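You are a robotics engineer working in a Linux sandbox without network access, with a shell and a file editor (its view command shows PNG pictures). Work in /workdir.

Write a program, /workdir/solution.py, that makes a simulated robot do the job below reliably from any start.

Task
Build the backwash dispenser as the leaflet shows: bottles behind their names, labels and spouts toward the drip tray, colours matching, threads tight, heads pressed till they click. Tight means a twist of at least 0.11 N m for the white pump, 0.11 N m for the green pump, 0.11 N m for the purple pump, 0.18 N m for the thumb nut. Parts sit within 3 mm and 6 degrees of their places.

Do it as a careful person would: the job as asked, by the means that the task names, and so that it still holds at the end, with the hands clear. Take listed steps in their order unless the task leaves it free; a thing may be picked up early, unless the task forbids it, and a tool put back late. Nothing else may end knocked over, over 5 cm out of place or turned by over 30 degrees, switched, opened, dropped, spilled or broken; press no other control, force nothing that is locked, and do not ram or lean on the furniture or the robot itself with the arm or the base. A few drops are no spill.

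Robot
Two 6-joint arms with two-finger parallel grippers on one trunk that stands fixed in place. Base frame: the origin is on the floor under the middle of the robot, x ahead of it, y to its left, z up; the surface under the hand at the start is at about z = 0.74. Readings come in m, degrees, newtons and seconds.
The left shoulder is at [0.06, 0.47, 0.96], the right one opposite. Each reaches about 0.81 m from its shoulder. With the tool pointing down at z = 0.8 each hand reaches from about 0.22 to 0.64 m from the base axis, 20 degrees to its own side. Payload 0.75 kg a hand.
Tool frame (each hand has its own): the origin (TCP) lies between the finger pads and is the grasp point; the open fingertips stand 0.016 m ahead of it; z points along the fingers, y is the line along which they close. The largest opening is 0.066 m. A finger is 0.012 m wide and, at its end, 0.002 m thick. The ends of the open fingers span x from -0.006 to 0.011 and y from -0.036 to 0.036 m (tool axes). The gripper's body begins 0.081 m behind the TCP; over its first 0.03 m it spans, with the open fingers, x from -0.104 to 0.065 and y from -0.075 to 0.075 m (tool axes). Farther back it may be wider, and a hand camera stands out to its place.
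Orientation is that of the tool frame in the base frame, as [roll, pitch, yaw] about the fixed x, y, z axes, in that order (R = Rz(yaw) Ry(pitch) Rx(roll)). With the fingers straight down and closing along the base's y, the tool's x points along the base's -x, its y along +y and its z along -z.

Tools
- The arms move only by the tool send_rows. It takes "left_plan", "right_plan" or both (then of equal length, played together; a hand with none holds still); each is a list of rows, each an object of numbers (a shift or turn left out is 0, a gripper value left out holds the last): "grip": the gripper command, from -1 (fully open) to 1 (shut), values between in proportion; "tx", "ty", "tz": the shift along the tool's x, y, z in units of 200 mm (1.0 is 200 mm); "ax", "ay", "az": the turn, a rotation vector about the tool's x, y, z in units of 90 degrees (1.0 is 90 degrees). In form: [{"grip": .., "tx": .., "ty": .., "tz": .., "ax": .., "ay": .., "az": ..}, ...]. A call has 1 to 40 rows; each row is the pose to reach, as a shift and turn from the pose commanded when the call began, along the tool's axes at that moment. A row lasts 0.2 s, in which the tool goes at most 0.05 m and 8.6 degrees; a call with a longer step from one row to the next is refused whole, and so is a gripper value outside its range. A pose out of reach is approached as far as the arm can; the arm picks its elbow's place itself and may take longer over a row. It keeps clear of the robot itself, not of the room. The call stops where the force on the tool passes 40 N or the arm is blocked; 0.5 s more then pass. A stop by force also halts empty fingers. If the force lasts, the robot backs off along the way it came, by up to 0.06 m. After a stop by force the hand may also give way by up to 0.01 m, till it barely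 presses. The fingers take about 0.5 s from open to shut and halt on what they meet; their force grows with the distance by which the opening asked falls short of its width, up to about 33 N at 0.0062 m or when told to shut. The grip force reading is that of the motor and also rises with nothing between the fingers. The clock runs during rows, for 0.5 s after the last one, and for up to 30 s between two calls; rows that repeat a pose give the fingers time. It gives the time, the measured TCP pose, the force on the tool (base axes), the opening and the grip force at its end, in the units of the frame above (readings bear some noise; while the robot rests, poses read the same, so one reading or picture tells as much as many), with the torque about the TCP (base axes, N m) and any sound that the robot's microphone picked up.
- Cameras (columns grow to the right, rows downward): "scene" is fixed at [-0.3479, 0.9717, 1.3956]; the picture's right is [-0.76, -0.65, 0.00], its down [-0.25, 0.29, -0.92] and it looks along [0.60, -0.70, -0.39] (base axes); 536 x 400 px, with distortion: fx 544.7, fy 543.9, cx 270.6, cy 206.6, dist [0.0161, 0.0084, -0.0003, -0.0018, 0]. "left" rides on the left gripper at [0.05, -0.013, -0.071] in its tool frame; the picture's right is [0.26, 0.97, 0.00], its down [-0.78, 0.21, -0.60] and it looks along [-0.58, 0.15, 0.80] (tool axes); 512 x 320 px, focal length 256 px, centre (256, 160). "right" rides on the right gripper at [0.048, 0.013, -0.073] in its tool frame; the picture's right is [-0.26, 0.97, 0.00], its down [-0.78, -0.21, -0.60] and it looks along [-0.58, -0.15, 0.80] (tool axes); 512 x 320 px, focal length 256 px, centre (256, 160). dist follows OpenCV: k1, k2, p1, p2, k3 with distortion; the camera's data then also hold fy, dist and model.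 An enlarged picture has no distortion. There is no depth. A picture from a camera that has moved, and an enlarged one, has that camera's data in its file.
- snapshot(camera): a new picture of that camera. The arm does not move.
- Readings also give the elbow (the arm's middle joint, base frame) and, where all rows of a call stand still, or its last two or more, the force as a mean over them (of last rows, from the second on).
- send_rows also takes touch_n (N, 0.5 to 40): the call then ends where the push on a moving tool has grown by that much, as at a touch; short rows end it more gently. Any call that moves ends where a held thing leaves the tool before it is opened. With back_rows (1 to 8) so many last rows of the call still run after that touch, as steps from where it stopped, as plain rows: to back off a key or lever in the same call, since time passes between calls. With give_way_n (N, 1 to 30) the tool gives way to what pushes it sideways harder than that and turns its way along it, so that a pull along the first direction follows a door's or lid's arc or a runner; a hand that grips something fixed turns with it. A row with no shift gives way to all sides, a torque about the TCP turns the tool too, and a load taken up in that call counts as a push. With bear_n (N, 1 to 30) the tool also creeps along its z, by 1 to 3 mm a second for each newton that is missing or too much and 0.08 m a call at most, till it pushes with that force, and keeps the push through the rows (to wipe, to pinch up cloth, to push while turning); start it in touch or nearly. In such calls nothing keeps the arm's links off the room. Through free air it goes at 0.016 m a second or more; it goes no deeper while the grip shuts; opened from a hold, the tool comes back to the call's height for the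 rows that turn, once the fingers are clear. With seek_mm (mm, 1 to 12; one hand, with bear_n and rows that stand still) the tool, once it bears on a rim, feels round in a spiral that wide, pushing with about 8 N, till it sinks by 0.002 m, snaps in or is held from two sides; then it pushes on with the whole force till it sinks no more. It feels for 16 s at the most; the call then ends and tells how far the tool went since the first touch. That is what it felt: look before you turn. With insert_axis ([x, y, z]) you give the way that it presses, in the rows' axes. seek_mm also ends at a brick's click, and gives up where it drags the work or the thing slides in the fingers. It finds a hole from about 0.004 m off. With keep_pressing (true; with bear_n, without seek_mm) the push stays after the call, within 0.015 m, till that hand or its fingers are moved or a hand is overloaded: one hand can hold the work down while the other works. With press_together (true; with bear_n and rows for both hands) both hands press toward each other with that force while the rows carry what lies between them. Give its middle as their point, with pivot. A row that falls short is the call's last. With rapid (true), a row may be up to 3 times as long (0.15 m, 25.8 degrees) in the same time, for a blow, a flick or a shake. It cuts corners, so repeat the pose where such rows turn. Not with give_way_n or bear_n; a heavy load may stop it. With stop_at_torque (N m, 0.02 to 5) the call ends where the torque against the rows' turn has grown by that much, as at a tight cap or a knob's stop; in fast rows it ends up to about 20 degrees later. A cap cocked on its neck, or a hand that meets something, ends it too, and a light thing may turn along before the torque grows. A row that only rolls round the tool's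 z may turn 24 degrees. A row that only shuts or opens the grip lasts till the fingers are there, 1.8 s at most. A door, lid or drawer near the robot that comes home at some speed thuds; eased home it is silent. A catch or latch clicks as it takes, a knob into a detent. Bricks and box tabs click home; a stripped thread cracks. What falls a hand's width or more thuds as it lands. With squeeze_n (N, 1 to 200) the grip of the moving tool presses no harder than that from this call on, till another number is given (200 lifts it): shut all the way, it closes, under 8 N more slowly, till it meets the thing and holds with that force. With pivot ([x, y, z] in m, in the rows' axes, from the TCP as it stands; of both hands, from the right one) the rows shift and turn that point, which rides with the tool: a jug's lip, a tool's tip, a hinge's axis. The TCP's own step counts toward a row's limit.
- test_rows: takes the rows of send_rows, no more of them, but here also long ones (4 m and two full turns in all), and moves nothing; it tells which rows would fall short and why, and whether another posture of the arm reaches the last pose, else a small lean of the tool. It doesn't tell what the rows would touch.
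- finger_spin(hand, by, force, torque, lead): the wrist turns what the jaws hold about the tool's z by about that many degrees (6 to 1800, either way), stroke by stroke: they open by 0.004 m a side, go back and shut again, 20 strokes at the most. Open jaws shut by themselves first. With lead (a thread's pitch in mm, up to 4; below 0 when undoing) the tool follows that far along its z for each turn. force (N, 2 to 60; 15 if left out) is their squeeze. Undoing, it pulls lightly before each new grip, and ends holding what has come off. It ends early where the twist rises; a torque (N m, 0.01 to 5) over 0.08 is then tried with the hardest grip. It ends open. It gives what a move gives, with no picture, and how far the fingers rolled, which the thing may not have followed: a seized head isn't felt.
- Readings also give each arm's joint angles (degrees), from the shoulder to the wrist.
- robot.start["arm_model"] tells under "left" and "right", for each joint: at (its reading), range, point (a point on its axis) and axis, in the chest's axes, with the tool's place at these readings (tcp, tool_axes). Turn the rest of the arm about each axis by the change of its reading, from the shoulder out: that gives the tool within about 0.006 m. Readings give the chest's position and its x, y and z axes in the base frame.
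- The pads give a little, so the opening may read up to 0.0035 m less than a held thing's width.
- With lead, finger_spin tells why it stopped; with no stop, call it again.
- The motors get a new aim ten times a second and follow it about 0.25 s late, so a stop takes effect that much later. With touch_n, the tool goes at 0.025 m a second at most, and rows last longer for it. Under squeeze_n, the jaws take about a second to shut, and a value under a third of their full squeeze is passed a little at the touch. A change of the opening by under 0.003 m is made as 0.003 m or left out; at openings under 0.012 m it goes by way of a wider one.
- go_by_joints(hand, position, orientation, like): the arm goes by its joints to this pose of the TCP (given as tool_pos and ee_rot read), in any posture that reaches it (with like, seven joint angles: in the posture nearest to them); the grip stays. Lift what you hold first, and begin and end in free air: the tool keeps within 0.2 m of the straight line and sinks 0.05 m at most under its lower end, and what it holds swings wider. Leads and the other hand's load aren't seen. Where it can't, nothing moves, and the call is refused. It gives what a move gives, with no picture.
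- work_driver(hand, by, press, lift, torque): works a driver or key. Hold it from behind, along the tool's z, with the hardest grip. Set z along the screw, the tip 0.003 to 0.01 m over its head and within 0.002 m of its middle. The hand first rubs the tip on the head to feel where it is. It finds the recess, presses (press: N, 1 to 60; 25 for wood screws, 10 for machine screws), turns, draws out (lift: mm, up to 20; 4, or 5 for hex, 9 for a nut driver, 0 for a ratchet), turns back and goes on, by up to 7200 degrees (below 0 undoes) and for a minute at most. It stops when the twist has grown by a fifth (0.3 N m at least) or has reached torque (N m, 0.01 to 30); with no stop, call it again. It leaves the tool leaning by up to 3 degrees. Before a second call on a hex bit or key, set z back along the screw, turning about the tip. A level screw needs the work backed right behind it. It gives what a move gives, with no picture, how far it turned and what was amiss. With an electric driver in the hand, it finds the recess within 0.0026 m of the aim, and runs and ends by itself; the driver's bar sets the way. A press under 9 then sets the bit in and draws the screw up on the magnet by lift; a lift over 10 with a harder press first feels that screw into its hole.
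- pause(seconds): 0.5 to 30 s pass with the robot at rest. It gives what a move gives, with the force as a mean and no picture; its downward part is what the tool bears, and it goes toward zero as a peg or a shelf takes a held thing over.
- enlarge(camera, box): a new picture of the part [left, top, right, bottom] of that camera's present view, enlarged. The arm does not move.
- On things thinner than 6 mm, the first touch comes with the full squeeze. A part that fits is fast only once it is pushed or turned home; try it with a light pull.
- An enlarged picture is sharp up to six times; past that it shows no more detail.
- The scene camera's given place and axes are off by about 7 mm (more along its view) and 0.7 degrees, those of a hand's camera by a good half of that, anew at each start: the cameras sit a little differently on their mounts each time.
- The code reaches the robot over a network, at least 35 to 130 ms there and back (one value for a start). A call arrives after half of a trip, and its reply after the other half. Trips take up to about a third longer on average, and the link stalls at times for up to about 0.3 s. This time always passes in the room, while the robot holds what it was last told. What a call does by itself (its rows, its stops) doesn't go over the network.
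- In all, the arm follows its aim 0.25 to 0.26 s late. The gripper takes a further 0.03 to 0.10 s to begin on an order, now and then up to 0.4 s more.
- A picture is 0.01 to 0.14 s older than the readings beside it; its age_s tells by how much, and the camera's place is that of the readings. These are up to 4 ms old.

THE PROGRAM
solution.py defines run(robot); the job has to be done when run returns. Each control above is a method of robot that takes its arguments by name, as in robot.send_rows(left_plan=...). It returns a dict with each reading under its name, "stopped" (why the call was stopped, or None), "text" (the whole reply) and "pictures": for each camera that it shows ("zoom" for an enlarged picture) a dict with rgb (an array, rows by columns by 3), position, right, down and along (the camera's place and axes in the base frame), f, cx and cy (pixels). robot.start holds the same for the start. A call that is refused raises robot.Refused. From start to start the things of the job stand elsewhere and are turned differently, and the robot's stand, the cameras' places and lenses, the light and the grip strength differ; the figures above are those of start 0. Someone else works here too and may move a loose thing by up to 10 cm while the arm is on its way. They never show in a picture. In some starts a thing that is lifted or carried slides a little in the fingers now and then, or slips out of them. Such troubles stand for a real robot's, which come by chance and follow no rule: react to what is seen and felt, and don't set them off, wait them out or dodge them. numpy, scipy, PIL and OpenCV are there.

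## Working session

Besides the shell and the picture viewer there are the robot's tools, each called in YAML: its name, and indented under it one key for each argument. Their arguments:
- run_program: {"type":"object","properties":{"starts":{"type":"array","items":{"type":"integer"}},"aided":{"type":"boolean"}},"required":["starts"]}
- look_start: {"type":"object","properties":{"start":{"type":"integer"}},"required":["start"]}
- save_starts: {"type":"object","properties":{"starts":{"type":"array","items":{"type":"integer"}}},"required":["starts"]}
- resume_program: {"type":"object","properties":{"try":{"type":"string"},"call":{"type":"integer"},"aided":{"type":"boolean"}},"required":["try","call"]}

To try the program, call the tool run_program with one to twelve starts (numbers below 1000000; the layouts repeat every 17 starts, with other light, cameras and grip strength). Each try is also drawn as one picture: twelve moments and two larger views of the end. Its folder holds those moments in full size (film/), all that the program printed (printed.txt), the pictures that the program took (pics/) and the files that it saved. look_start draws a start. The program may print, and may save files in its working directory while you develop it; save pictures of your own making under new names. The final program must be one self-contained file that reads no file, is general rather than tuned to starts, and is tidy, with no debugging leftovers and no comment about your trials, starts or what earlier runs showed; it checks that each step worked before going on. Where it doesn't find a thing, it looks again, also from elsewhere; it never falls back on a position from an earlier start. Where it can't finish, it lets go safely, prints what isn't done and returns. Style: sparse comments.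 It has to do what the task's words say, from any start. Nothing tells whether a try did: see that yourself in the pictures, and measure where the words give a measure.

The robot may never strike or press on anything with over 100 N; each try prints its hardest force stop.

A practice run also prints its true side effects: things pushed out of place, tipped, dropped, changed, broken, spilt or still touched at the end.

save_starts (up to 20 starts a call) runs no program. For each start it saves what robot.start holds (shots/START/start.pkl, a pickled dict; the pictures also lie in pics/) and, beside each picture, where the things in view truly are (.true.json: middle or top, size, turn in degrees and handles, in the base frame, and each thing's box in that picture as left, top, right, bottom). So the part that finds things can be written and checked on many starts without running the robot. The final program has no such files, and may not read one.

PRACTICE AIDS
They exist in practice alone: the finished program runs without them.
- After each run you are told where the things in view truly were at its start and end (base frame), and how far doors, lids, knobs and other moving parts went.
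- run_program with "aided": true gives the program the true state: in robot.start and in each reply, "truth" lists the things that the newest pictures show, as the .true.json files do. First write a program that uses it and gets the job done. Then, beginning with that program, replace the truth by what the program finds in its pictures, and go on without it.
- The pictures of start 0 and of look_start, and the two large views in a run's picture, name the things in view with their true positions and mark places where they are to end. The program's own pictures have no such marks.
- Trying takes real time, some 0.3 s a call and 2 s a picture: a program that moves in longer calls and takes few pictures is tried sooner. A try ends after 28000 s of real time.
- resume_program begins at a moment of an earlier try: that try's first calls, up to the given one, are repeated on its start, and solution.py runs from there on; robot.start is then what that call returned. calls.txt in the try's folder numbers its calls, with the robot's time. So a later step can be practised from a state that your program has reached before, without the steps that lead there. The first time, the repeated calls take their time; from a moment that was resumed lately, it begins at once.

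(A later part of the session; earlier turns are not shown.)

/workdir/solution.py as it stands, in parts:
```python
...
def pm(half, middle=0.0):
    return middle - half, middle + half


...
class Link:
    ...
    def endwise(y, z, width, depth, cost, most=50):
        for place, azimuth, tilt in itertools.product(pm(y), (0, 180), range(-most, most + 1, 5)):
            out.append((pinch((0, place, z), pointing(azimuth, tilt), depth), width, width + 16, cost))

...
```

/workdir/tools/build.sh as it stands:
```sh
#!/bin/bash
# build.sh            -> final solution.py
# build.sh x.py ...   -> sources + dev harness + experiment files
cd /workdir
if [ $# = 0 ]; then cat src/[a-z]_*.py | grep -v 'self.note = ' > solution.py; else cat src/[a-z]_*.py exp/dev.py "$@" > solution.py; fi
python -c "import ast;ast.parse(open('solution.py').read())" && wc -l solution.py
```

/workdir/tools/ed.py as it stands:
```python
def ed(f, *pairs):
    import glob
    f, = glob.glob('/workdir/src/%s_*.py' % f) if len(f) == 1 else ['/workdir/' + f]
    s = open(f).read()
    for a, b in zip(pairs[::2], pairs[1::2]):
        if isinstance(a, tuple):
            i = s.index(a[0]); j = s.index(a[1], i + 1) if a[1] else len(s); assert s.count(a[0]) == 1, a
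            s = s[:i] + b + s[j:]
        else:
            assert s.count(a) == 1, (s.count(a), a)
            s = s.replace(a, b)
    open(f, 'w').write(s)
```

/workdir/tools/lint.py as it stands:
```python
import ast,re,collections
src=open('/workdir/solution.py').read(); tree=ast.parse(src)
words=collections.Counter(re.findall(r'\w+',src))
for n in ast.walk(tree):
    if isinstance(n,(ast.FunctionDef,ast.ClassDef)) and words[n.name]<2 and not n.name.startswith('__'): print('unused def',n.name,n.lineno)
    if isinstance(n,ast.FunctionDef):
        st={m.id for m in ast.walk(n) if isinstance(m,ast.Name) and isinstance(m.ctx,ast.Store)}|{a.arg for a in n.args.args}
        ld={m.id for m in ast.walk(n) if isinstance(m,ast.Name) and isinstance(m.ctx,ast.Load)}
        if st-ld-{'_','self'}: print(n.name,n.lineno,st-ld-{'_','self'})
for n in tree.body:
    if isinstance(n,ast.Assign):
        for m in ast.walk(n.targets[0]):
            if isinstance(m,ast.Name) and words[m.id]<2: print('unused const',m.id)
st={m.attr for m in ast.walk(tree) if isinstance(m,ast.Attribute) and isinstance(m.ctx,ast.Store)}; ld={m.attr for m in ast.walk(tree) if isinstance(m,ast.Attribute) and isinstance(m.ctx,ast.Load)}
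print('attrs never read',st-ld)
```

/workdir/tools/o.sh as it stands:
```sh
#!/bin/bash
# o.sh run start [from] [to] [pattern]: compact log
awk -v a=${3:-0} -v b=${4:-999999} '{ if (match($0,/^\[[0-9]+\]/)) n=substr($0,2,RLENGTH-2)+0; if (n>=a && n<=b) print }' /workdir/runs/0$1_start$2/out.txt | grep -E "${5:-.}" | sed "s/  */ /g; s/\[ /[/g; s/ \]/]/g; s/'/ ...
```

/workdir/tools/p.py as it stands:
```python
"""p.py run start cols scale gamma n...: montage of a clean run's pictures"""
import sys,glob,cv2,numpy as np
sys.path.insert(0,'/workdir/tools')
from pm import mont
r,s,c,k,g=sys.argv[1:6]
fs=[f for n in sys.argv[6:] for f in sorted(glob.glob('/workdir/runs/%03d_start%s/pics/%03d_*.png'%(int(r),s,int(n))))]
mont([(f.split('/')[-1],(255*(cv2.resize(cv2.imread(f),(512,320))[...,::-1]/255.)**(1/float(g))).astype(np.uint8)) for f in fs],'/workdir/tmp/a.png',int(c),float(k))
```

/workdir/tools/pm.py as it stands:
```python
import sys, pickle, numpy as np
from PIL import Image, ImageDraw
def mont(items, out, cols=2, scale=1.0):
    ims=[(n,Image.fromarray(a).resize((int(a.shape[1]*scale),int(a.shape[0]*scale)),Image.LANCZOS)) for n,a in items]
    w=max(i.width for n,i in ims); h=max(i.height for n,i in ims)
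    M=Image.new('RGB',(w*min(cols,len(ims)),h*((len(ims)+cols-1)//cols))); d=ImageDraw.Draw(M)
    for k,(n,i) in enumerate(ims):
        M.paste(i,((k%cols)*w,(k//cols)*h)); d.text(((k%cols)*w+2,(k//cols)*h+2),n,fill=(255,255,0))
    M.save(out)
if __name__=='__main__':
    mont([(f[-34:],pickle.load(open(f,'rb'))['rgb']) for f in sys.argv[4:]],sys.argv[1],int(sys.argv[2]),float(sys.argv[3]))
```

run_program:
  starts: [332,333]
  aided: true

```text
start 332: the program ran to its end; ended at 474 s after 277 calls; force stops 0; side effects: none; picture: runs/061_start332/film.png
truly, at the start (base frame, m): shampoo refill bottle middle [0.483, 0.363, 0.802], turned -84.0 degrees; conditioner refill bottle middle [0.483, 0.546, 0.802], turned -23.0 degrees; toner refill bottle middle [0.48, 0.273, 0.802], turned -72.0 degrees; locking bar middle [0.614, 0.373, 0.758], turned -92.0 degrees; drip tray middle [0.367, -0.073, 0.749], turned -92.0 degrees; drip grid middle [0.377, 0.164, 0.755], turned -104.0 degrees; white pump middle [0.412, -0.337, 0.755], turned 114.0 degrees; white pump head middle [0.475, -0.251, 0.749], turned -77.0 degrees; green pump middle [0.294, -0.184, 0.749], turned -144.0 degrees; green pump head middle [0.475, -0.337, 0.749], turned 168.0 degrees; purple pump middle [0.63, -0.149, 0.759], turned 85.0 degrees; purple pump head middle [0.507, -0.153, 0.749], turned 84.0 degrees; thumb nut middle [0.372, -0.38, 0.748], turned 178.0 degrees; thumb nut middle [0.314, -0.406, 0.748], turned 28.0 degrees; pump holder middle [0.591, -0.251, 0.796], turned -92.0 degrees; dispenser stand middle [0.546, 0.051, 0.804], turned -92.0 degrees
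truly, at the end (base frame, m): shampoo refill bottle middle [0.483, 0.363, 0.802], turned -84.0 degrees; conditioner refill bottle middle [0.483, 0.546, 0.802], turned -23.0 degrees; toner refill bottle middle [0.48, 0.273, 0.802], turned -72.0 degrees; locking bar middle [0.342, 0.504, 0.744], turned -92.0 degrees; drip tray middle [0.367, -0.073, 0.749], turned -92.0 degrees; drip grid middle [0.377, 0.164, 0.755], turned -104.0 degrees; white pump middle [0.412, -0.337, 0.755], turned 114.0 degrees; white pump head middle [0.475, -0.251, 0.749], turned -77.0 degrees; green pump middle [0.294, -0.184, 0.749], turned -144.0 degrees; green pump head middle [0.475, -0.337, 0.749], turned 168.0 degrees; purple pump middle [0.63, -0.149, 0.759], turned 85.0 degrees; purple pump head middle [0.507, -0.153, 0.749], turned 84.0 degrees; thumb nut middle [0.372, -0.38, 0.748], turned 178.0 degrees; thumb nut middle [0.314, -0.406, 0.748], turned 28.0 degrees

start 333: the program ran to its end; ended at 361 s after 231 calls; force stops 0; side effects: none; picture: runs/061_start333/film.png
truly, at the start (base frame, m): shampoo refill bottle middle [0.442, 0.318, 0.802], turned -94.0 degrees; conditioner refill bottle middle [0.351, 0.458, 0.802], turned -113.0 degrees; toner refill bottle middle [0.456, 0.237, 0.802], turned -107.0 degrees; locking bar middle [0.579, 0.402, 0.758], turned -98.0 degrees; drip tray middle [0.376, -0.091, 0.749], turned -88.0 degrees; drip grid middle [0.347, 0.221, 0.755], turned -97.0 degrees; white pump middle [0.418, -0.053, 0.76], turned -30.0 degrees; white pump head middle [0.518, -0.235, 0.749], turned -94.0 degrees; green pump middle [0.308, -0.247, 0.755], turned 94.0 degrees; green pump head middle [0.507, -0.338, 0.749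], turned 18.0 degrees; purple pump middle [0.708, -0.241, 0.752], turned -57.0 degrees; purple pump head middle [0.494, -0.148, 0.749], turned -93.0 degrees; thumb nut middle [0.43, -0.435, 0.748], turned 90.0 degrees; thumb nut middle [0.429, -0.322, 0.748], turned 100.0 degrees; pump holder middle [0.619, -0.24, 0.796], turned -81.0 degrees; dispenser stand middle [0.545, 0.046, 0.804], turned -88.0 degrees
truly, at the end (base frame, m): shampoo refill bottle middle [0.442, 0.318, 0.802], turned -94.0 degrees; conditioner refill bottle middle [0.351, 0.458, 0.802], turned -113.0 degrees; toner refill bottle middle [0.456, 0.237, 0.802], turned -107.0 degrees; locking bar middle [0.452, 0.49, 0.744], turned -117.0 degrees; drip tray middle [0.376, -0.091, 0.749], turned -88.0 degrees; drip grid middle [0.347, 0.221, 0.755], turned -97.0 degrees; white pump middle [0.418, -0.053, 0.76], turned -30.0 degrees; white pump head middle [0.518, -0.235, 0.749], turned -94.0 degrees; green pump middle [0.308, -0.247, 0.755], turned 94.0 degrees; green pump head middle [0.507, -0.338, 0.749], turned 18.0 degrees; purple pump middle [0.708, -0.241, 0.752], turned -57.0 degrees; purple pump head middle [0.494, -0.148, 0.749], turned -93.0 degrees; thumb nut middle [0.43, -0.435, 0.748], turned 90.0 degrees; thumb nut middle [0.429, -0.322, 0.748], turned 100.0 degrees
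```

```bash
cd /workdir; for s in 332 333; do echo == $s; W=200 tools/o.sh 61 $s 135 99999 "PRINT|Error|take|measure|<" | head -28; done
```

```text
== 332
[193] take (True, bar, gap 41.3 of 42.0, [0.5 -0.03 0.49] mm [-0.11 0.37 0.26] deg)
[195] measure (0.93 70, [0.16 0.36 0.8] mm [-0.19 -0.06 0.22] deg, sd, [0.4 0.17 0.56] mm [0.98 0.23 0.11] deg, gap 41.3, ([2. , -0.2, -4.8]))
[197] measure (0.89 70, [-0.05 -0.04 0.25] mm [-0.38 -0.07 -0.09] deg, sd, [0.41 0.17 0.57] mm [1.02 0.23 0.11] deg, gap 41.3, ([0.1, 0.3, -0.9]))
[205] PRINT moved None [378.5 499.4 740.] yaw -2.0 tilt 0.0 ([0.376, 0.501, 0.744], [0.74, 0.748], -92.0, 0)
[205] STEP <lambda> True () clock 369.1 real 253
[214] take (True, bar, gap 42.1 of 44.0, [-0.1 0.03 0.02] mm [0.05 -0.07 -0.28] deg)
[216] measure (0.83 59, [-0.46 0.31 0.97] mm [-0.28 -2.04 -0.06] deg, sd, [0.22 0.4 0.39] mm [0.31 1.33 0.12] deg, gap 42.1, ([0.7, 0.4, -3.6]))
[218] measure (0.87 59, [0.02 0.29 0.03] mm [0.07 -0.03 0.02] deg, sd, [0.22 0.37 0.4] mm [0.3 1.31 0.11] deg, gap 42.1, ([3.2, -0.1, -3.4]))
[226] PRINT moved 15 [342.3 500.7 740.] yaw -1.7 tilt 0.0 ([0.34, 0.503, 0.744], [0.74, 0.748], -92.0, 0)
[226] STEP <lambda> True () clock 397.9 real 273
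[235] take (True, bar, gap 42.1 of 44.0, [0.01 0.02 -0.85] mm [0.15 0.02 0.12] deg)
[237] measure (0.92 48, [-0.07 0.08 0.5] mm [-0.15 0.09 -0.11] deg, sd, [0.26 0.34 0.35] mm [0.29 2. 0.15] deg, gap 42.1, ([-0.1, -0.4, -4.2]))
[239] measure (0.89 49, [-0.05 0.2 0.08] mm [0.04 -0.55 0.02] deg, sd, [0.26 0.38 0.35] mm [0.28 1.83 0.13] deg, gap 42.1, ([-2.5, 0.1, -0.7]))
[247] PRINT moved 25 [343.5 500. 740.] yaw -2.0 tilt 0.0 ([0.342, 0.502, 0.744], [0.74, 0.748], -92.0, 0)
[247] STEP <lambda> True () clock 427.7 real 294
[255] take (True, bar, gap 42.1 of 44.0, [0.13 0.01 -0.78] mm [0.1 -0.03 0.07] deg)
[257] measure (0.93 52, [-0.05 -0.27 0.57] mm [-0.4 -1.33 -0.12] deg, sd, [0.4 0.32 0.46] mm [0.35 1.84 0.12] deg, gap 42.1, ([3. , -1.2, -3.6]))
[259] measure (0.94 50, [-0.05 -0.14 -0.04] mm [-0.06 0.43 -0.04] deg, sd, [0.29 0.33 0.34] mm [0.29 1.64 0.13] deg, gap 42.1, ([-3.6, 0.6, -0.7]))
[274] PRINT moved 35 [344.4 502.5 740.] yaw -1.7 tilt 0.0 ([0.342, 0.504, 0.744], [0.74, 0.748], -92.0, 0)
[274] STEP <lambda> True () clock 467.7 real 323
== 333
[156] take (True, bar, gap 41.3 of 42.0, [0.37 -0.04 -0.76] mm [-0.24 -0.1 0.01] deg)
[158] measure (0.94 70, [-0.26 0.24 0.45] mm [-0.11 -0.29 0.02] deg, sd, [0.43 0.19 0.56] mm [0.97 0.21 0.11] deg, gap 41.3, ([0.5, -0.3, -4.9]))
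[160] measure (0.93 69, [0.3 -0.01 -0.59] mm [0.04 0.24 0.16] deg, sd, [0.42 0.19 0.57] mm [0.95 0.22 0.11] deg, gap 41.3, ([4.3, 0.5, -3.3]))
[168] PRINT moved None [447.1 490.7 740.] yaw 152.4 tilt 0.0 ([0.449, 0.488, 0.744], [0.74, 0.748], -118.0, 0)
[168] STEP <lambda> True () clock 267.5 real 198
[176] take (True, bar, gap 42.1 of 44.0, [1.88 0.01 1.11] mm [0.09 0.47 -0.08] deg)
[178] measure (0.84 42, [-0.29 0.26 1.58] mm [-0.62 -2.5 -0.33] deg, sd, [0.25 0.43 0.59] mm [0.41 1.36 0.16] deg, gap 42.1, ([0.5, 1. , -4.1]))
[180] measure (0.84 41, [0.03 0.13 0.09] mm [0. -0.52 -0.] deg, sd, [0.23 0.41 0.66] mm [0.48 2.35 0.14] deg, gap 42.1, ([-4.3, 0.2, -1.3]))
[188] PRINT moved 15 [446.6 492.4 740.] yaw 152.4 tilt 0.0 ([0.451, 0.49, 0.744], [0.74, 0.748], -118.0, 0)
[188] STEP <lambda> True () clock 296.0 real 217
[196] take (True, bar, gap 42.1 of 44.0, [0.4 -0.02 -0.39] mm [-0.19 0.09 -0.09] deg)
[198] measure (0.83 44, [-0.37 0.55 0.72] mm [-0.42 0.19 -0.23] deg, sd, [0.38 0.34 0.51] mm [0.55 1.9 0.1] deg, gap 42.1, ([0.3, -0.1, -4.4]))
[200] measure (0.93 47, [-0.11 0.68 0.23] mm [0.11 0.23 0.04] deg, sd, [0.35 0.33 0.48] mm [0.48 1.78 0.1] deg, gap 42.1, ([-0.1, -0.2, -1.3]))
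[208] PRINT moved 25 [445.1 491.3 740.] yaw 152.8 tilt 0.0 ([0.45, 0.489, 0.744], [0.74, 0.748], -118.0, 0)
[208] STEP <lambda> True () clock 325.9 real 236
[216] take (True, bar, gap 42.1 of 44.0, [0.06 0.03 -0.52] mm [0.17 0.09 -0.01] deg)
[218] measure (0.86 44, [0.24 -0.86 0.21] mm [-0.51 -1.93 -0.14] deg, sd, [0.39 0.38 0.49] mm [0.46 1.77 0.17] deg, gap 42.1, ([5.6, -0.6, -4.9]))
[220] measure (0.88 43, [-0.23 -0.45 0.23] mm [-0.34 0.65 -0.12] deg, sd, [0.42 0.35 0.45] mm [0.43 2.2 0.18] deg, gap 42.1, ([-5.2, 1.3, -0.8]))
[228] PRINT moved 35 [448.3 491.8 740.] yaw 152.9 tilt 0.0 ([0.452, 0.49, 0.744], [0.74, 0.748], -117.0, 0)
[228] STEP <lambda> True () clock 355.6 real 254
```

```bash
cd /workdir; cat > tmp/ed73.py <<'E'
from ed import ed
ed('f','WEB, 13, 9, 35)','WEB, 13, 9)','''    def endwise(y, z, width, depth, cost, most=50):
        for place, azimuth, tilt in itertools.product(pm(y), (0, 180), range(-most, most + 1, 5)):
''','''    def endwise(y, z, width, depth, cost):
        for place, azimuth, tilt in itertools.product(pm(y), (0, 180), range(-50, 51, 5)):
''')
E
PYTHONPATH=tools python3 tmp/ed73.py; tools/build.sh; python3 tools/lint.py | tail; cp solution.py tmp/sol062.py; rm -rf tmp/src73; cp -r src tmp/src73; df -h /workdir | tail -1
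```

```text
2930 solution.py
aside 2193 {'Q'}
attrs never read set()
/dev/vda        252G  8.9G   73G  11% /
```

run_program:
  starts: [341,342,343,344,345,346,347,348,349,350,351,352]

```text
start 341: the program ran to its end; ended at 1866 s after 1144 calls; force stops 0; side effects: none; picture: runs/062_start341/film.png
truly, at the start (base frame, m): shampoo refill bottle middle [0.517, 0.447, 0.802], turned -103.0 degrees; conditioner refill bottle middle [0.425, 0.418, 0.802], turned -135.0 degrees; toner refill bottle middle [0.468, 0.329, 0.802], turned -51.0 degrees; locking bar middle [0.606, 0.432, 0.758], turned -86.0 degrees; drip tray middle [0.444, -0.038, 0.749], turned -86.0 degrees; drip grid middle [0.394, 0.212, 0.755], turned -84.0 degrees; white pump middle [0.421, -0.257, 0.752], turned -41.0 degrees; white pump head middle [0.587, -0.234, 0.749], turned -75.0 degrees; green pump middle [0.442, 0.061, 0.761], turned -6.0 degrees; green pump head middle [0.568, -0.397, 0.749], turned 81.0 degrees; purple pump middle [0.742, -0.227, 0.759], turned -81.0 degrees; purple pump head middle [0.596, -0.179, 0.749], turned -99.0 degrees; thumb nut middle [0.469, -0.178, 0.748], turned 158.0 degrees; thumb nut middle [0.47, -0.368, 0.748], turned -144.0 degrees; dispenser stand middle [0.588, 0.102, 0.804], turned -88.0 degrees; pump holder middle [0.702, -0.184, 0.796], turned -86.0 degrees
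truly, at the end (base frame, m): shampoo refill bottle middle [0.578, 0.175, 0.814], turned -81.0 degrees; conditioner refill bottle middle [0.588, 0.106, 0.814], turned -83.0 degrees; toner refill bottle middle [0.598, 0.037, 0.814], turned -81.0 degrees; locking bar middle [0.587, 0.105, 0.852], turned -81.0 degrees; drip tray middle [0.528, 0.096, 0.761], turned -82.0 degrees; drip grid middle [0.529, 0.095, 0.771], turned -82.0 degrees; white pump middle [0.421, -0.258, 0.752], turned -41.0 degrees; white pump head middle [0.587, -0.234, 0.749], turned -75.0 degrees; green pump middle [0.588, 0.106, 0.833], turned 77.0 degrees; green pump head middle [0.568, -0.397, 0.749], turned 81.0 degrees; purple pump middle [0.811, -0.251, 0.752], turned 171.0 degrees; purple pump head middle [0.596, -0.179, 0.749], turned -99.0 degrees; thumb nut middle [0.569, 0.232, 0.864], turned 138.0 degrees; thumb nut middle [0.606, -0.021, 0.864], turned -79.0 degrees
Trouble: the purple pump is out of reach.
Trouble: the purple pump is out of reach.
Trouble: the purple pump is out of reach.
Trouble: the purple pump is out of reach.
Trouble: the purple pump is out of reach.
Trouble: the purple pump is out of reach.
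Trouble: the purple pump is out of reach.
Not done: fitting the purple pump, and the steps after it.

start 342: the program ran to its end; ended at 2558 s after 1592 calls; force stops 0; side effects: none; picture: runs/062_start342/film.png
truly, at the start (base frame, m): shampoo refill bottle middle [0.517, 0.334, 0.802], turned -85.0 degrees; conditioner refill bottle middle [0.525, 0.501, 0.802], turned -10.0 degrees; toner refill bottle middle [0.532, 0.232, 0.802], turned -130.0 degrees; locking bar middle [0.648, 0.342, 0.758], turned -93.0 degrees; drip tray middle [0.433, -0.097, 0.749], turned 82.0 degrees; drip grid middle [0.371, 0.336, 0.755], turned 88.0 degrees; white pump middle [0.41, -0.349, 0.752], turned 175.0 degrees; white pump head middle [0.497, -0.28, 0.749], turned -78.0 degrees; green pump middle [0.383, -0.25, 0.752], turned 148.0 degrees; green pump head middle [0.495, -0.416, 0.749], turned 27.0 degrees; purple pump middle [0.645, -0.273, 0.756], turned -93.0 degrees; purple pump head middle [0.533, -0.194, 0.749], turned 54.0 degrees; thumb nut middle [0.358, -0.361, 0.748], turned 86.0 degrees; thumb nut middle [0.345, -0.423, 0.748], turned 5.0 degrees; dispenser stand middle [0.574, 0.021, 0.804], turned -93.0 degrees; pump holder middle [0.613, -0.282, 0.796], turned -93.0 degrees
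truly, at the end (base frame, m): shampoo refill bottle middle [0.566, 0.104, 0.814], turned -81.0 degrees; conditioner refill bottle middle [0.579, 0.035, 0.814], turned -80.0 degrees; toner refill bottle middle [0.59, -0.033, 0.814], turned -81.0 degrees; locking bar middle [0.578, 0.036, 0.852], turned -80.0 degrees; drip tray middle [0.518, 0.024, 0.761], turned 100.0 degrees; drip grid middle [0.519, 0.024, 0.771], turned 100.0 degrees; white pump middle [0.566, 0.104, 0.833], turned 178.0 degrees; white pump head middle [0.549, 0.101, 0.901], turned -80.0 degrees; green pump middle [0.579, 0.035, 0.833], turned -159.0 degrees; green pump head middle [0.562, 0.032, 0.901], turned -80.0 degrees; purple pump middle [0.59, -0.033, 0.833], turned -170.0 degrees; purple pump head middle [0.574, -0.036, 0.901], turned -80.0 degrees; thumb nut middle [0.6, -0.091, 0.864], turned -179.0 degrees; thumb nut middle [0.555, 0.161, 0.864], turned 39.0 degrees

start 343: the program ran to its end; ended at 2356 s after 1434 calls; force stops 0; side effects: none; picture: runs/062_start343/film.png
truly, at the start (base frame, m): shampoo refill bottle middle [0.472, 0.313, 0.802], turned -81.0 degrees; conditioner refill bottle middle [0.392, 0.344, 0.802], turned 121.0 degrees; toner refill bottle middle [0.409, 0.141, 0.802], turned -81.0 degrees; locking bar middle [0.576, 0.284, 0.758], turned -97.0 degrees; drip tray middle [0.391, -0.148, 0.749], turned -92.0 degrees; drip grid middle [0.285, -0.088, 0.755], turned 85.0 degrees; white pump middle [0.601, -0.5, 0.752], turned 1.0 degrees; white pump head middle [0.342, -0.294, 0.749], turned -98.0 degrees; green pump middle [0.339, -0.456, 0.752], turned -64.0 degrees; green pump head middle [0.465, -0.398, 0.749],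 turned -89.0 degrees; purple pump middle [0.276, -0.436, 0.755], turned 69.0 degrees; purple pump head middle [0.459, -0.288, 0.749], turned 60.0 degrees; thumb nut middle [0.269, -0.384, 0.748], turned -100.0 degrees; thumb nut middle [0.528, -0.492, 0.748], turned 112.0 degrees; dispenser stand middle [0.529, -0.031, 0.804], turned -93.0 degrees; pump holder middle [0.57, -0.333, 0.796], turned -93.0 degrees
truly, at the end (base frame, m): shampoo refill bottle middle [0.569, 0.037, 0.814], turned -94.0 degrees; conditioner refill bottle middle [0.565, -0.032, 0.814], turned -94.0 degrees; toner refill bottle middle [0.562, -0.102, 0.814], turned -94.0 degrees; locking bar middle [0.565, -0.032, 0.852], turned -92.0 degrees; drip tray middle [0.504, -0.03, 0.761], turned -93.0 degrees; drip grid middle [0.504, -0.03, 0.771], turned 87.0 degrees; white pump middle [0.569, 0.037, 0.833], turned -163.0 degrees; white pump head middle [0.552, 0.038, 0.901], turned -93.0 degrees; green pump middle [0.565, -0.032, 0.833], turned -122.0 degrees; green pump head middle [0.548, -0.032, 0.901], turned -93.0 degrees; purple pump middle [0.562, -0.102, 0.833], turned 165.0 degrees; purple pump head middle [0.545, -0.102, 0.901], turned -93.0 degrees; thumb nut middle [0.558, -0.16, 0.864], turned 55.0 degrees; thumb nut middle [0.571, 0.095, 0.864], turned 117.0 degrees; pump holder middle [0.57, -0.333, 0.796], turned -93.0 degrees
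Trouble: the bar slipped out.

start 344: the program ran to its end; ended at 2504 s after 1550 calls; force stops 0; side effects: none; picture: runs/062_start344/film.png
truly, at the start (base frame, m): shampoo refill bottle middle [0.488, 0.295, 0.802], turned -72.0 degrees; conditioner refill bottle middle [0.532, 0.426, 0.802], turned -13.0 degrees; toner refill bottle middle [0.492, 0.195, 0.802], turned -66.0 degrees; locking bar middle [0.621, 0.284, 0.758], turned -110.0 degrees; drip tray middle [0.356, -0.161, 0.749], turned -101.0 degrees; drip grid middle [0.384, 0.208, 0.755], turned -103.0 degrees; white pump middle [0.338, -0.335, 0.755], turned -57.0 degrees; white pump head middle [0.452, -0.354, 0.749], turned -101.0 degrees; green pump middle [0.613, -0.471, 0.752], turned 11.0 degrees; green pump head middle [0.428, -0.425, 0.749], turned -120.0 degrees; purple pump middle [0.648, -0.263, 0.755], turned -31.0 degrees; purple pump head middle [0.445, -0.246, 0.749], turned -105.0 degrees; thumb nut middle [0.685, -0.387, 0.748], turned -142.0 degrees; thumb nut middle [0.355, -0.508, 0.748], turned 88.0 degrees; dispenser stand middle [0.53, -0.026, 0.804], turned -96.0 degrees; pump holder middle [0.546, -0.321, 0.796], turned -101.0 degrees
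truly, at the end (base frame, m): shampoo refill bottle middle [0.574, 0.04, 0.814], turned -97.0 degrees; conditioner refill bottle middle [0.566, -0.03, 0.814], turned -98.0 degrees; toner refill bottle middle [0.559, -0.099, 0.814], turned -98.0 degrees; locking bar middle [0.567, -0.029, 0.852], turned -96.0 degrees; drip tray middle [0.507, -0.022, 0.761], turned -97.0 degrees; drip grid middle [0.507, -0.021, 0.771], turned -96.0 degrees; white pump middle [0.574, 0.04, 0.833], turned -168.0 degrees; white pump head middle [0.558, 0.042, 0.901], turned -96.0 degrees; green pump middle [0.566, -0.03, 0.833], turned -98.0 degrees; green pump head middle [0.55, -0.028, 0.901], turned -96.0 degrees; purple pump middle [0.559, -0.099, 0.833], turned 62.0 degrees; purple pump head middle [0.542, -0.097, 0.901], turned -96.0 degrees; thumb nut middle [0.581, 0.097, 0.864], turned -166.0 degrees; thumb nut middle [0.552, -0.157, 0.864], turned 114.0 degrees; pump holder middle [0.544, -0.324, 0.796], turned -102.0 degrees
Trouble: the bar slipped out.
Trouble: the nut slipped out.

start 345: the program ran to its end; ended at 2228 s after 1428 calls; force stops 0; side effects: none; picture: runs/062_start345/film.png
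truly, at the start (base frame, m): shampoo refill bottle middle [0.489, 0.361, 0.802], turned -104.0 degrees; conditioner refill bottle middle [0.412, 0.49, 0.802], turned -46.0 degrees; toner refill bottle middle [0.504, 0.281, 0.802], turned -77.0 degrees; locking bar middle [0.627, 0.368, 0.758], turned -90.0 degrees; drip tray middle [0.339, -0.11, 0.749], turned -80.0 degrees; drip grid middle [0.346, 0.184, 0.755], turned -99.0 degrees; white pump middle [0.656, -0.515, 0.755], turned -65.0 degrees; white pump head middle [0.414, -0.29, 0.749], turned -56.0 degrees; green pump middle [0.645, 0.09, 0.755], turned 112.0 degrees; green pump head middle [0.485, -0.429, 0.749], turned 4.0 degrees; purple pump middle [0.408, -0.001, 0.755], turned 93.0 degrees; purple pump head middle [0.553, -0.152, 0.749], turned -85.0 degrees; thumb nut middle [0.42, -0.209, 0.748], turned -56.0 degrees; thumb nut middle [0.364, -0.398, 0.748], turned 87.0 degrees; dispenser stand middle [0.537, 0.038, 0.804], turned -88.0 degrees; pump holder middle [0.627, -0.303, 0.796], turned -83.0 degrees
truly, at the end (base frame, m): shampoo refill bottle middle [0.553, 0.109, 0.814], turned -88.0 degrees; conditioner refill bottle middle [0.557, 0.039, 0.814], turned -87.0 degrees; toner refill bottle middle [0.56, -0.03, 0.814], turned -88.0 degrees; locking bar middle [0.557, 0.039, 0.852], turned -87.0 degrees; drip tray middle [0.496, 0.036, 0.761], turned -87.0 degrees; drip grid middle [0.497, 0.035, 0.771], turned -87.0 degrees; white pump middle [0.553, 0.109, 0.833], turned 160.0 degrees; white pump head middle [0.536, 0.108, 0.901], turned -87.0 degrees; green pump middle [0.557, 0.039, 0.833], turned 114.0 degrees; green pump head middle [0.54, 0.038, 0.901], turned -87.0 degrees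; purple pump middle [0.56, -0.03, 0.833], turned -168.0 degrees; purple pump head middle [0.544, -0.031, 0.901], turned -87.0 degrees; thumb nut middle [0.549, 0.167, 0.864], turned -68.0 degrees; thumb nut middle [0.563, -0.088, 0.864], turned 129.0 degrees

start 346: the program ran to its end; ended at 2375 s after 1488 calls; force stops 1, the hardest at 40 N; side effects: none; picture: runs/062_start346/film.png
truly, at the start (base frame, m): shampoo refill bottle middle [0.397, 0.31, 0.802], turned -16.0 degrees; conditioner refill bottle middle [0.382, 0.476, 0.802], turned -67.0 degrees; toner refill bottle middle [0.386, 0.165, 0.802], turned -58.0 degrees; locking bar middle [0.523, 0.305, 0.758], turned -93.0 degrees; drip tray middle [0.302, -0.173, 0.749], turned -93.0 degrees; drip grid middle [0.277, 0.076, 0.755], turned 101.0 degrees; white pump middle [0.704, -0.206, 0.752], turned 103.0 degrees; white pump head middle [0.412, -0.359, 0.749], turned -86.0 degrees; green pump middle [0.533, -0.289, 0.759], turned 87.0 degrees; green pump head middle [0.41, -0.41, 0.749], turned -90.0 degrees; purple pump middle [0.331, -0.396, 0.755], turned 116.0 degrees; purple pump head middle [0.386, -0.287, 0.749], turned -25.0 degrees; thumb nut middle [0.284, -0.423, 0.748], turned 30.0 degrees; thumb nut middle [0.368, -0.081, 0.748], turned 38.0 degrees; pump holder middle [0.497, -0.334, 0.796], turned -89.0 degrees; dispenser stand middle [0.484, -0.035, 0.804], turned -89.0 degrees
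truly, at the end (base frame, m): shampoo refill bottle middle [0.518, 0.035, 0.814], turned -89.0 degrees; conditioner refill bottle middle [0.52, -0.035, 0.814], turned -90.0 degrees; toner refill bottle middle [0.521, -0.105, 0.814], turned -90.0 degrees; locking bar middle [0.52, -0.035, 0.852], turned -89.0 degrees; drip tray middle [0.458, -0.036, 0.761], turned -89.0 degrees; drip grid middle [0.459, -0.035, 0.771], turned 91.0 degrees; white pump middle [0.518, 0.035, 0.833], turned -163.0 degrees; white pump head middle [0.502, 0.035, 0.901], turned -89.0 degrees; green pump middle [0.52, -0.035, 0.833], turned -177.0 degrees; green pump head middle [0.503, -0.036, 0.901], turned -88.0 degrees; purple pump middle [0.521, -0.105, 0.833], turned 169.0 degrees; purple pump head middle [0.504, -0.105, 0.901], turned -89.0 degrees; thumb nut middle [0.517, 0.093, 0.864], turned -109.0 degrees; thumb nut middle [0.522, -0.163, 0.864], turned 30.0 degrees; pump holder middle [0.497, -0.334, 0.796], turned -89.0 degrees; bar rest middle [0.523, 0.305, 0.747], turned -93.0 degrees
Trouble: the nut slipped out.

start 347: the program ran to its end; ended at 2281 s after 1364 calls; force stops 0; side effects: none; picture: runs/062_start347/film.png
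truly, at the start (base frame, m): shampoo refill bottle middle [0.472, 0.359, 0.802], turned -94.0 degrees; conditioner refill bottle middle [0.458, 0.473, 0.802], turned 22.0 degrees; toner refill bottle middle [0.5, 0.222, 0.802], turned 165.0 degrees; locking bar middle [0.594, 0.351, 0.758], turned -91.0 degrees; drip tray middle [0.351, -0.156, 0.749], turned -72.0 degrees; drip grid middle [0.358, 0.304, 0.755], turned -101.0 degrees; white pump middle [0.292, -0.336, 0.755], turned 98.0 degrees; white pump head middle [0.372, -0.308, 0.749], turned -72.0 degrees; green pump middle [0.294, -0.016, 0.751], turned -40.0 degrees; green pump head middle [0.406, -0.491, 0.749], turned 61.0 degrees; purple pump middle [0.695, -0.298, 0.752], turned -53.0 degrees; purple pump head middle [0.473, -0.268, 0.749], turned -26.0 degrees; thumb nut middle [0.375, -0.017, 0.748], turned 152.0 degrees; thumb nut middle [0.446, -0.412, 0.748], turned -159.0 degrees; dispenser stand middle [0.532, 0.004, 0.804], turned -91.0 degrees; pump holder middle [0.598, -0.318, 0.796], turned -90.0 degrees
truly, at the end (base frame, m): shampoo refill bottle middle [0.529, 0.078, 0.814], turned -86.0 degrees; conditioner refill bottle middle [0.534, 0.008, 0.814], turned -87.0 degrees; toner refill bottle middle [0.54, -0.062, 0.814], turned -86.0 degrees; locking bar middle [0.533, 0.007, 0.852], turned -85.0 degrees; drip tray middle [0.474, 0.004, 0.761], turned -85.0 degrees; drip grid middle [0.474, 0.004, 0.771], turned 94.0 degrees; white pump middle [0.529, 0.078, 0.833], turned -147.0 degrees; white pump head middle [0.512, 0.076, 0.901], turned -86.0 degrees; green pump middle [0.534, 0.008, 0.833], turned -116.0 degrees; green pump head middle [0.518, 0.007, 0.901], turned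 -84.0 degrees; purple pump middle [0.54, -0.062, 0.833], turned 64.0 degrees; purple pump head middle [0.524, -0.063, 0.901], turned -85.0 degrees; thumb nut middle [0.523, 0.136, 0.864], turned 146.0 degrees; thumb nut middle [0.544, -0.12, 0.864], turned -133.0 degrees; pump holder middle [0.596, -0.318, 0.796], turned -92.0 degrees

start 348: the program ran to its end; ended at 2519 s after 1599 calls; force stops 0; side effects: none; picture: runs/062_start348/film.png
truly, at the start (base frame, m): shampoo refill bottle middle [0.452, 0.376, 0.802], turned -66.0 degrees; conditioner refill bottle middle [0.42, 0.538, 0.802], turned 76.0 degrees; toner refill bottle middle [0.447, 0.287, 0.802], turned -64.0 degrees; locking bar middle [0.539, 0.395, 0.758], turned -78.0 degrees; drip tray middle [0.405, -0.057, 0.749], turned -61.0 degrees; drip grid middle [0.325, 0.384, 0.755], turned -65.0 degrees; white pump middle [0.422, -0.133, 0.762], turned -151.0 degrees; white pump head middle [0.553, -0.261, 0.749], turned -81.0 degrees; green pump middle [0.497, -0.377, 0.752], turned 157.0 degrees; green pump head middle [0.507, -0.325, 0.749], turned -83.0 degrees; purple pump middle [0.679, -0.058, 0.752], turned 52.0 degrees; purple pump head middle [0.464, -0.201, 0.749], turned -82.0 degrees; thumb nut middle [0.381, -0.293, 0.748], turned -72.0 degrees; thumb nut middle [0.437, -0.267, 0.748], turned 29.0 degrees; dispenser stand middle [0.545, 0.077, 0.804], turned -84.0 degrees; bar rest middle [0.539, 0.395, 0.747], turned -78.0 degrees
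truly, at the end (base frame, m): shampoo refill bottle middle [0.558, 0.152, 0.814], turned -83.0 degrees; conditioner refill bottle middle [0.567, 0.083, 0.814], turned -82.0 degrees; toner refill bottle middle [0.577, 0.014, 0.814], turned -83.0 degrees; locking bar middle [0.566, 0.083, 0.852], turned -82.0 degrees; drip tray middle [0.507, 0.074, 0.761], turned -82.0 degrees; drip grid middle [0.508, 0.074, 0.771], turned 98.0 degrees; white pump middle [0.558, 0.152, 0.833], turned -163.0 degrees; white pump head middle [0.541, 0.15, 0.901], turned -82.0 degrees; green pump middle [0.567, 0.083, 0.833], turned -153.0 degrees; green pump head middle [0.55, 0.081, 0.901], turned -83.0 degrees; purple pump middle [0.577, 0.014, 0.833], turned -163.0 degrees; purple pump head middle [0.56, 0.012, 0.901], turned -82.0 degrees; thumb nut middle [0.584, -0.044, 0.864], turned -38.0 degrees; thumb nut middle [0.549, 0.21, 0.864], turned 27.0 degrees; bar rest middle [0.539, 0.395, 0.747], turned -78.0 degrees
Trouble: the green head does not sit right.

start 349: the program ran to its end; ended at 2334 s after 1456 calls; force stops 0; side effects: none; picture: runs/062_start349/film.png
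truly, at the start (base frame, m): shampoo refill bottle middle [0.483, 0.363, 0.802], turned -84.0 degrees; conditioner refill bottle middle [0.483, 0.547, 0.802], turned -23.0 degrees; toner refill bottle middle [0.48, 0.273, 0.802], turned -72.0 degrees; locking bar middle [0.613, 0.374, 0.758], turned -92.0 degrees; drip tray middle [0.367, -0.073, 0.749], turned -92.0 degrees; drip grid middle [0.377, 0.164, 0.755], turned -104.0 degrees; white pump middle [0.412, -0.337, 0.755], turned 114.0 degrees; white pump head middle [0.475, -0.251, 0.749], turned -77.0 degrees; green pump middle [0.294, -0.184, 0.749], turned -144.0 degrees; green pump head middle [0.475, -0.336, 0.749], turned 168.0 degrees; purple pump middle [0.63, -0.149, 0.759], turned 85.0 degrees; purple pump head middle [0.507, -0.153, 0.749], turned 84.0 degrees; thumb nut middle [0.372, -0.38, 0.748], turned 178.0 degrees; thumb nut middle [0.314, -0.406, 0.748], turned 28.0 degrees; dispenser stand middle [0.546, 0.051, 0.804], turned -92.0 degrees; pump holder middle [0.591, -0.251, 0.796], turned -92.0 degrees
truly, at the end (base frame, m): shampoo refill bottle middle [0.536, 0.133, 0.814], turned -80.0 degrees; conditioner refill bottle middle [0.55, 0.065, 0.814], turned -80.0 degrees; toner refill bottle middle [0.564, -0.003, 0.814], turned -79.0 degrees; locking bar middle [0.55, 0.064, 0.852], turned -78.0 degrees; drip tray middle [0.49, 0.052, 0.761], turned -79.0 degrees; drip grid middle [0.49, 0.051, 0.771], turned -79.0 degrees; white pump middle [0.536, 0.133, 0.833], turned -162.0 degrees; white pump head middle [0.52, 0.13, 0.901], turned -79.0 degrees; green pump middle [0.55, 0.065, 0.833], turned -131.0 degrees; green pump head middle [0.533, 0.061, 0.901], turned -79.0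 degrees; purple pump middle [0.564, -0.003, 0.833], turned -159.0 degrees; purple pump head middle [0.548, -0.007, 0.901], turned -78.0 degrees; thumb nut middle [0.575, -0.061, 0.864], turned -133.0 degrees; thumb nut middle [0.524, 0.19, 0.864], turned 23.0 degrees

start 350: the program ran to its end; ended at 2264 s after 1469 calls; force stops 0; side effects: none; picture: runs/062_start350/film.png
truly, at the start (base frame, m): shampoo refill bottle middle [0.442, 0.318, 0.802], turned -94.0 degrees; conditioner refill bottle middle [0.351, 0.458, 0.802], turned -113.0 degrees; toner refill bottle middle [0.456, 0.237, 0.802], turned -107.0 degrees; locking bar middle [0.579, 0.402, 0.758], turned -98.0 degrees; drip tray middle [0.376, -0.091, 0.749], turned -88.0 degrees; drip grid middle [0.347, 0.221, 0.755], turned -97.0 degrees; white pump middle [0.418, -0.053, 0.76], turned -30.0 degrees; white pump head middle [0.518, -0.235, 0.749], turned -94.0 degrees; green pump middle [0.308, -0.247, 0.755], turned 94.0 degrees; green pump head middle [0.507, -0.338, 0.749], turned 18.0 degrees; purple pump middle [0.708, -0.241, 0.752], turned -57.0 degrees; purple pump head middle [0.494, -0.148, 0.749], turned -93.0 degrees; thumb nut middle [0.43, -0.435, 0.748], turned 90.0 degrees; thumb nut middle [0.429, -0.322, 0.748], turned 100.0 degrees; dispenser stand middle [0.545, 0.046, 0.804], turned -88.0 degrees; bar rest middle [0.579, 0.402, 0.747], turned -98.0 degrees
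truly, at the end (base frame, m): shampoo refill bottle middle [0.579, 0.117, 0.814], turned -89.0 degrees; conditioner refill bottle middle [0.581, 0.047, 0.814], turned -89.0 degrees; toner refill bottle middle [0.584, -0.023, 0.814], turned -89.0 degrees; locking bar middle [0.582, 0.047, 0.852], turned -88.0 degrees; drip tray middle [0.521, 0.044, 0.761], turned -88.0 degrees; drip grid middle [0.522, 0.043, 0.771], turned -88.0 degrees; white pump middle [0.579, 0.117, 0.833], turned -170.0 degrees; white pump head middle [0.562, 0.116, 0.901], turned -89.0 degrees; green pump middle [0.581, 0.047, 0.833], turned -149.0 degrees; green pump head middle [0.565, 0.046, 0.901], turned -88.0 degrees; purple pump middle [0.584, -0.023, 0.833], turned 141.0 degrees; purple pump head middle [0.567, -0.024, 0.901], turned -88.0 degrees; thumb nut middle [0.585, -0.081, 0.864], turned 113.0 degrees; thumb nut middle [0.576, 0.175, 0.864], turned 111.0 degrees

start 351: the program ran to its end; ended at 2494 s after 1541 calls; force stops 0; side effects: none; picture: runs/062_start351/film.png
truly, at the start (base frame, m): shampoo refill bottle middle [0.462, 0.26, 0.802], turned -79.0 degrees; conditioner refill bottle middle [0.384, 0.343, 0.802], turned 122.0 degrees; toner refill bottle middle [0.509, 0.144, 0.802], turned 150.0 degrees; locking bar middle [0.6, 0.298, 0.758], turned -84.0 degrees; drip tray middle [0.427, -0.162, 0.749], turned -76.0 degrees; drip grid middle [0.386, 0.142, 0.755], turned 84.0 degrees; white pump middle [0.748, -0.466, 0.752], turned -116.0 degrees; white pump head middle [0.454, -0.32, 0.749], turned -85.0 degrees; green pump middle [0.348, -0.365, 0.749], turned 137.0 degrees; green pump head middle [0.533, -0.414, 0.749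], turned 79.0 degrees; purple pump middle [0.407, -0.483, 0.759], turned 141.0 degrees; purple pump head middle [0.56, -0.334, 0.749], turned 165.0 degrees; thumb nut middle [0.435, -0.491, 0.748], turned 36.0 degrees; thumb nut middle [0.35, -0.178, 0.748], turned -112.0 degrees; dispenser stand middle [0.572, -0.075, 0.804], turned -87.0 degrees; pump holder middle [0.669, -0.405, 0.796], turned -86.0 degrees
truly, at the end (base frame, m): shampoo refill bottle middle [0.557, 0.01, 0.814], turned -76.0 degrees; conditioner refill bottle middle [0.576, -0.057, 0.814], turned -76.0 degrees; toner refill bottle middle [0.595, -0.125, 0.814], turned -76.0 degrees; locking bar middle [0.576, -0.057, 0.852], turned -74.0 degrees; drip tray middle [0.518, -0.073, 0.761], turned -74.0 degrees; drip grid middle [0.518, -0.072, 0.771], turned 106.0 degrees; white pump middle [0.557, 0.01, 0.833], turned -168.0 degrees; white pump head middle [0.541, 0.006, 0.901], turned -75.0 degrees; green pump middle [0.576, -0.057, 0.833], turned 164.0 degrees; green pump head middle [0.56, -0.062, 0.901], turned -74.0 degrees; purple pump middle [0.595, -0.125, 0.833], turned -118.0 degrees; purple pump head middle [0.579, -0.129, 0.901], turned -74.0 degrees; thumb nut middle [0.611, -0.18, 0.864], turned 12.0 degrees; thumb nut middle [0.541, 0.066, 0.864], turned -128.0 degrees

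start 352: the program ran to its end; ended at 2773 s after 1716 calls; force stops 0; side effects: none; picture: runs/062_start352/film.png
truly, at the start (base frame, m): shampoo refill bottle middle [0.462, 0.378, 0.802], turned -104.0 degrees; conditioner refill bottle middle [0.516, 0.477, 0.802], turned -122.0 degrees; toner refill bottle middle [0.551, 0.308, 0.802], turned 114.0 degrees; locking bar middle [0.644, 0.402, 0.758], turned -78.0 degrees; drip tray middle [0.429, -0.061, 0.749], turned -68.0 degrees; drip grid middle [0.428, 0.167, 0.755], turned -86.0 degrees; white pump middle [0.381, -0.292, 0.756], turned 6.0 degrees; white pump head middle [0.582, -0.215, 0.749], turned -78.0 degrees; green pump middle [0.408, -0.354, 0.752], turned 37.0 degrees; green pump head middle [0.567, -0.336, 0.749], turned 78.0 degrees; purple pump middle [0.748, -0.24, 0.755], turned 124.0 degrees; purple pump head middle [0.553, -0.123, 0.749], turned -128.0 degrees; thumb nut middle [0.431, -0.204, 0.748], turned 116.0 degrees; thumb nut middle [0.628, -0.262, 0.748], turned 75.0 degrees; dispenser stand middle [0.582, 0.085, 0.804], turned -85.0 degrees
truly, at the end (base frame, m): shampoo refill bottle middle [0.577, 0.153, 0.814], turned -87.0 degrees; conditioner refill bottle middle [0.583, 0.083, 0.814], turned -86.0 degrees; toner refill bottle middle [0.588, 0.013, 0.814], turned -87.0 degrees; locking bar middle [0.583, 0.082, 0.852], turned -85.0 degrees; drip tray middle [0.521, 0.077, 0.761], turned -85.0 degrees; drip grid middle [0.521, 0.077, 0.771], turned -85.0 degrees; white pump middle [0.577, 0.153, 0.833], turned -167.0 degrees; white pump head middle [0.56, 0.151, 0.901], turned -86.0 degrees; green pump middle [0.583, 0.083, 0.833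], turned 174.0 degrees; green pump head middle [0.566, 0.081, 0.901], turned -85.0 degrees; purple pump middle [0.588, 0.013, 0.833], turned -167.0 degrees; purple pump head middle [0.572, 0.012, 0.901], turned -85.0 degrees; thumb nut middle [0.572, 0.211, 0.864], turned 116.0 degrees; thumb nut middle [0.593, -0.044, 0.864], turned 40.0 degrees
```

```bash
cd /workdir; ls runs/062_start341/pics | grep png | sort -n | tail -32 | tr '\n' ' '; N=$(ls runs/062_start341/pics | grep 'right.png' | sort -n | tail -24 | cut -d_ -f1); python3 tools/p.py 62 341 5 0.7 1.3 $N
```

```text
1107_left.png 1117_right.png 1119_right.png 1128_right.png 1130_right.png 1131_zoom.png 1132_zoom.png 1134_right.png 1135_zoom.png 1137_right.png 1138_zoom.png 1140_right.png 1142_right.png 1153_right.png 1155_right.png 1157_right.png 1159_right.png 1160_zoom.png 1162_right.png 1163_zoom.png 1165_right.png 1166_zoom.png 1168_right.png 1169_zoom.png 1171_right.png 1173_right.png 1183_right.png 1185_right.png 1186_zoom.png 1188_right.png 1190_right.png 1203_right.png 
```

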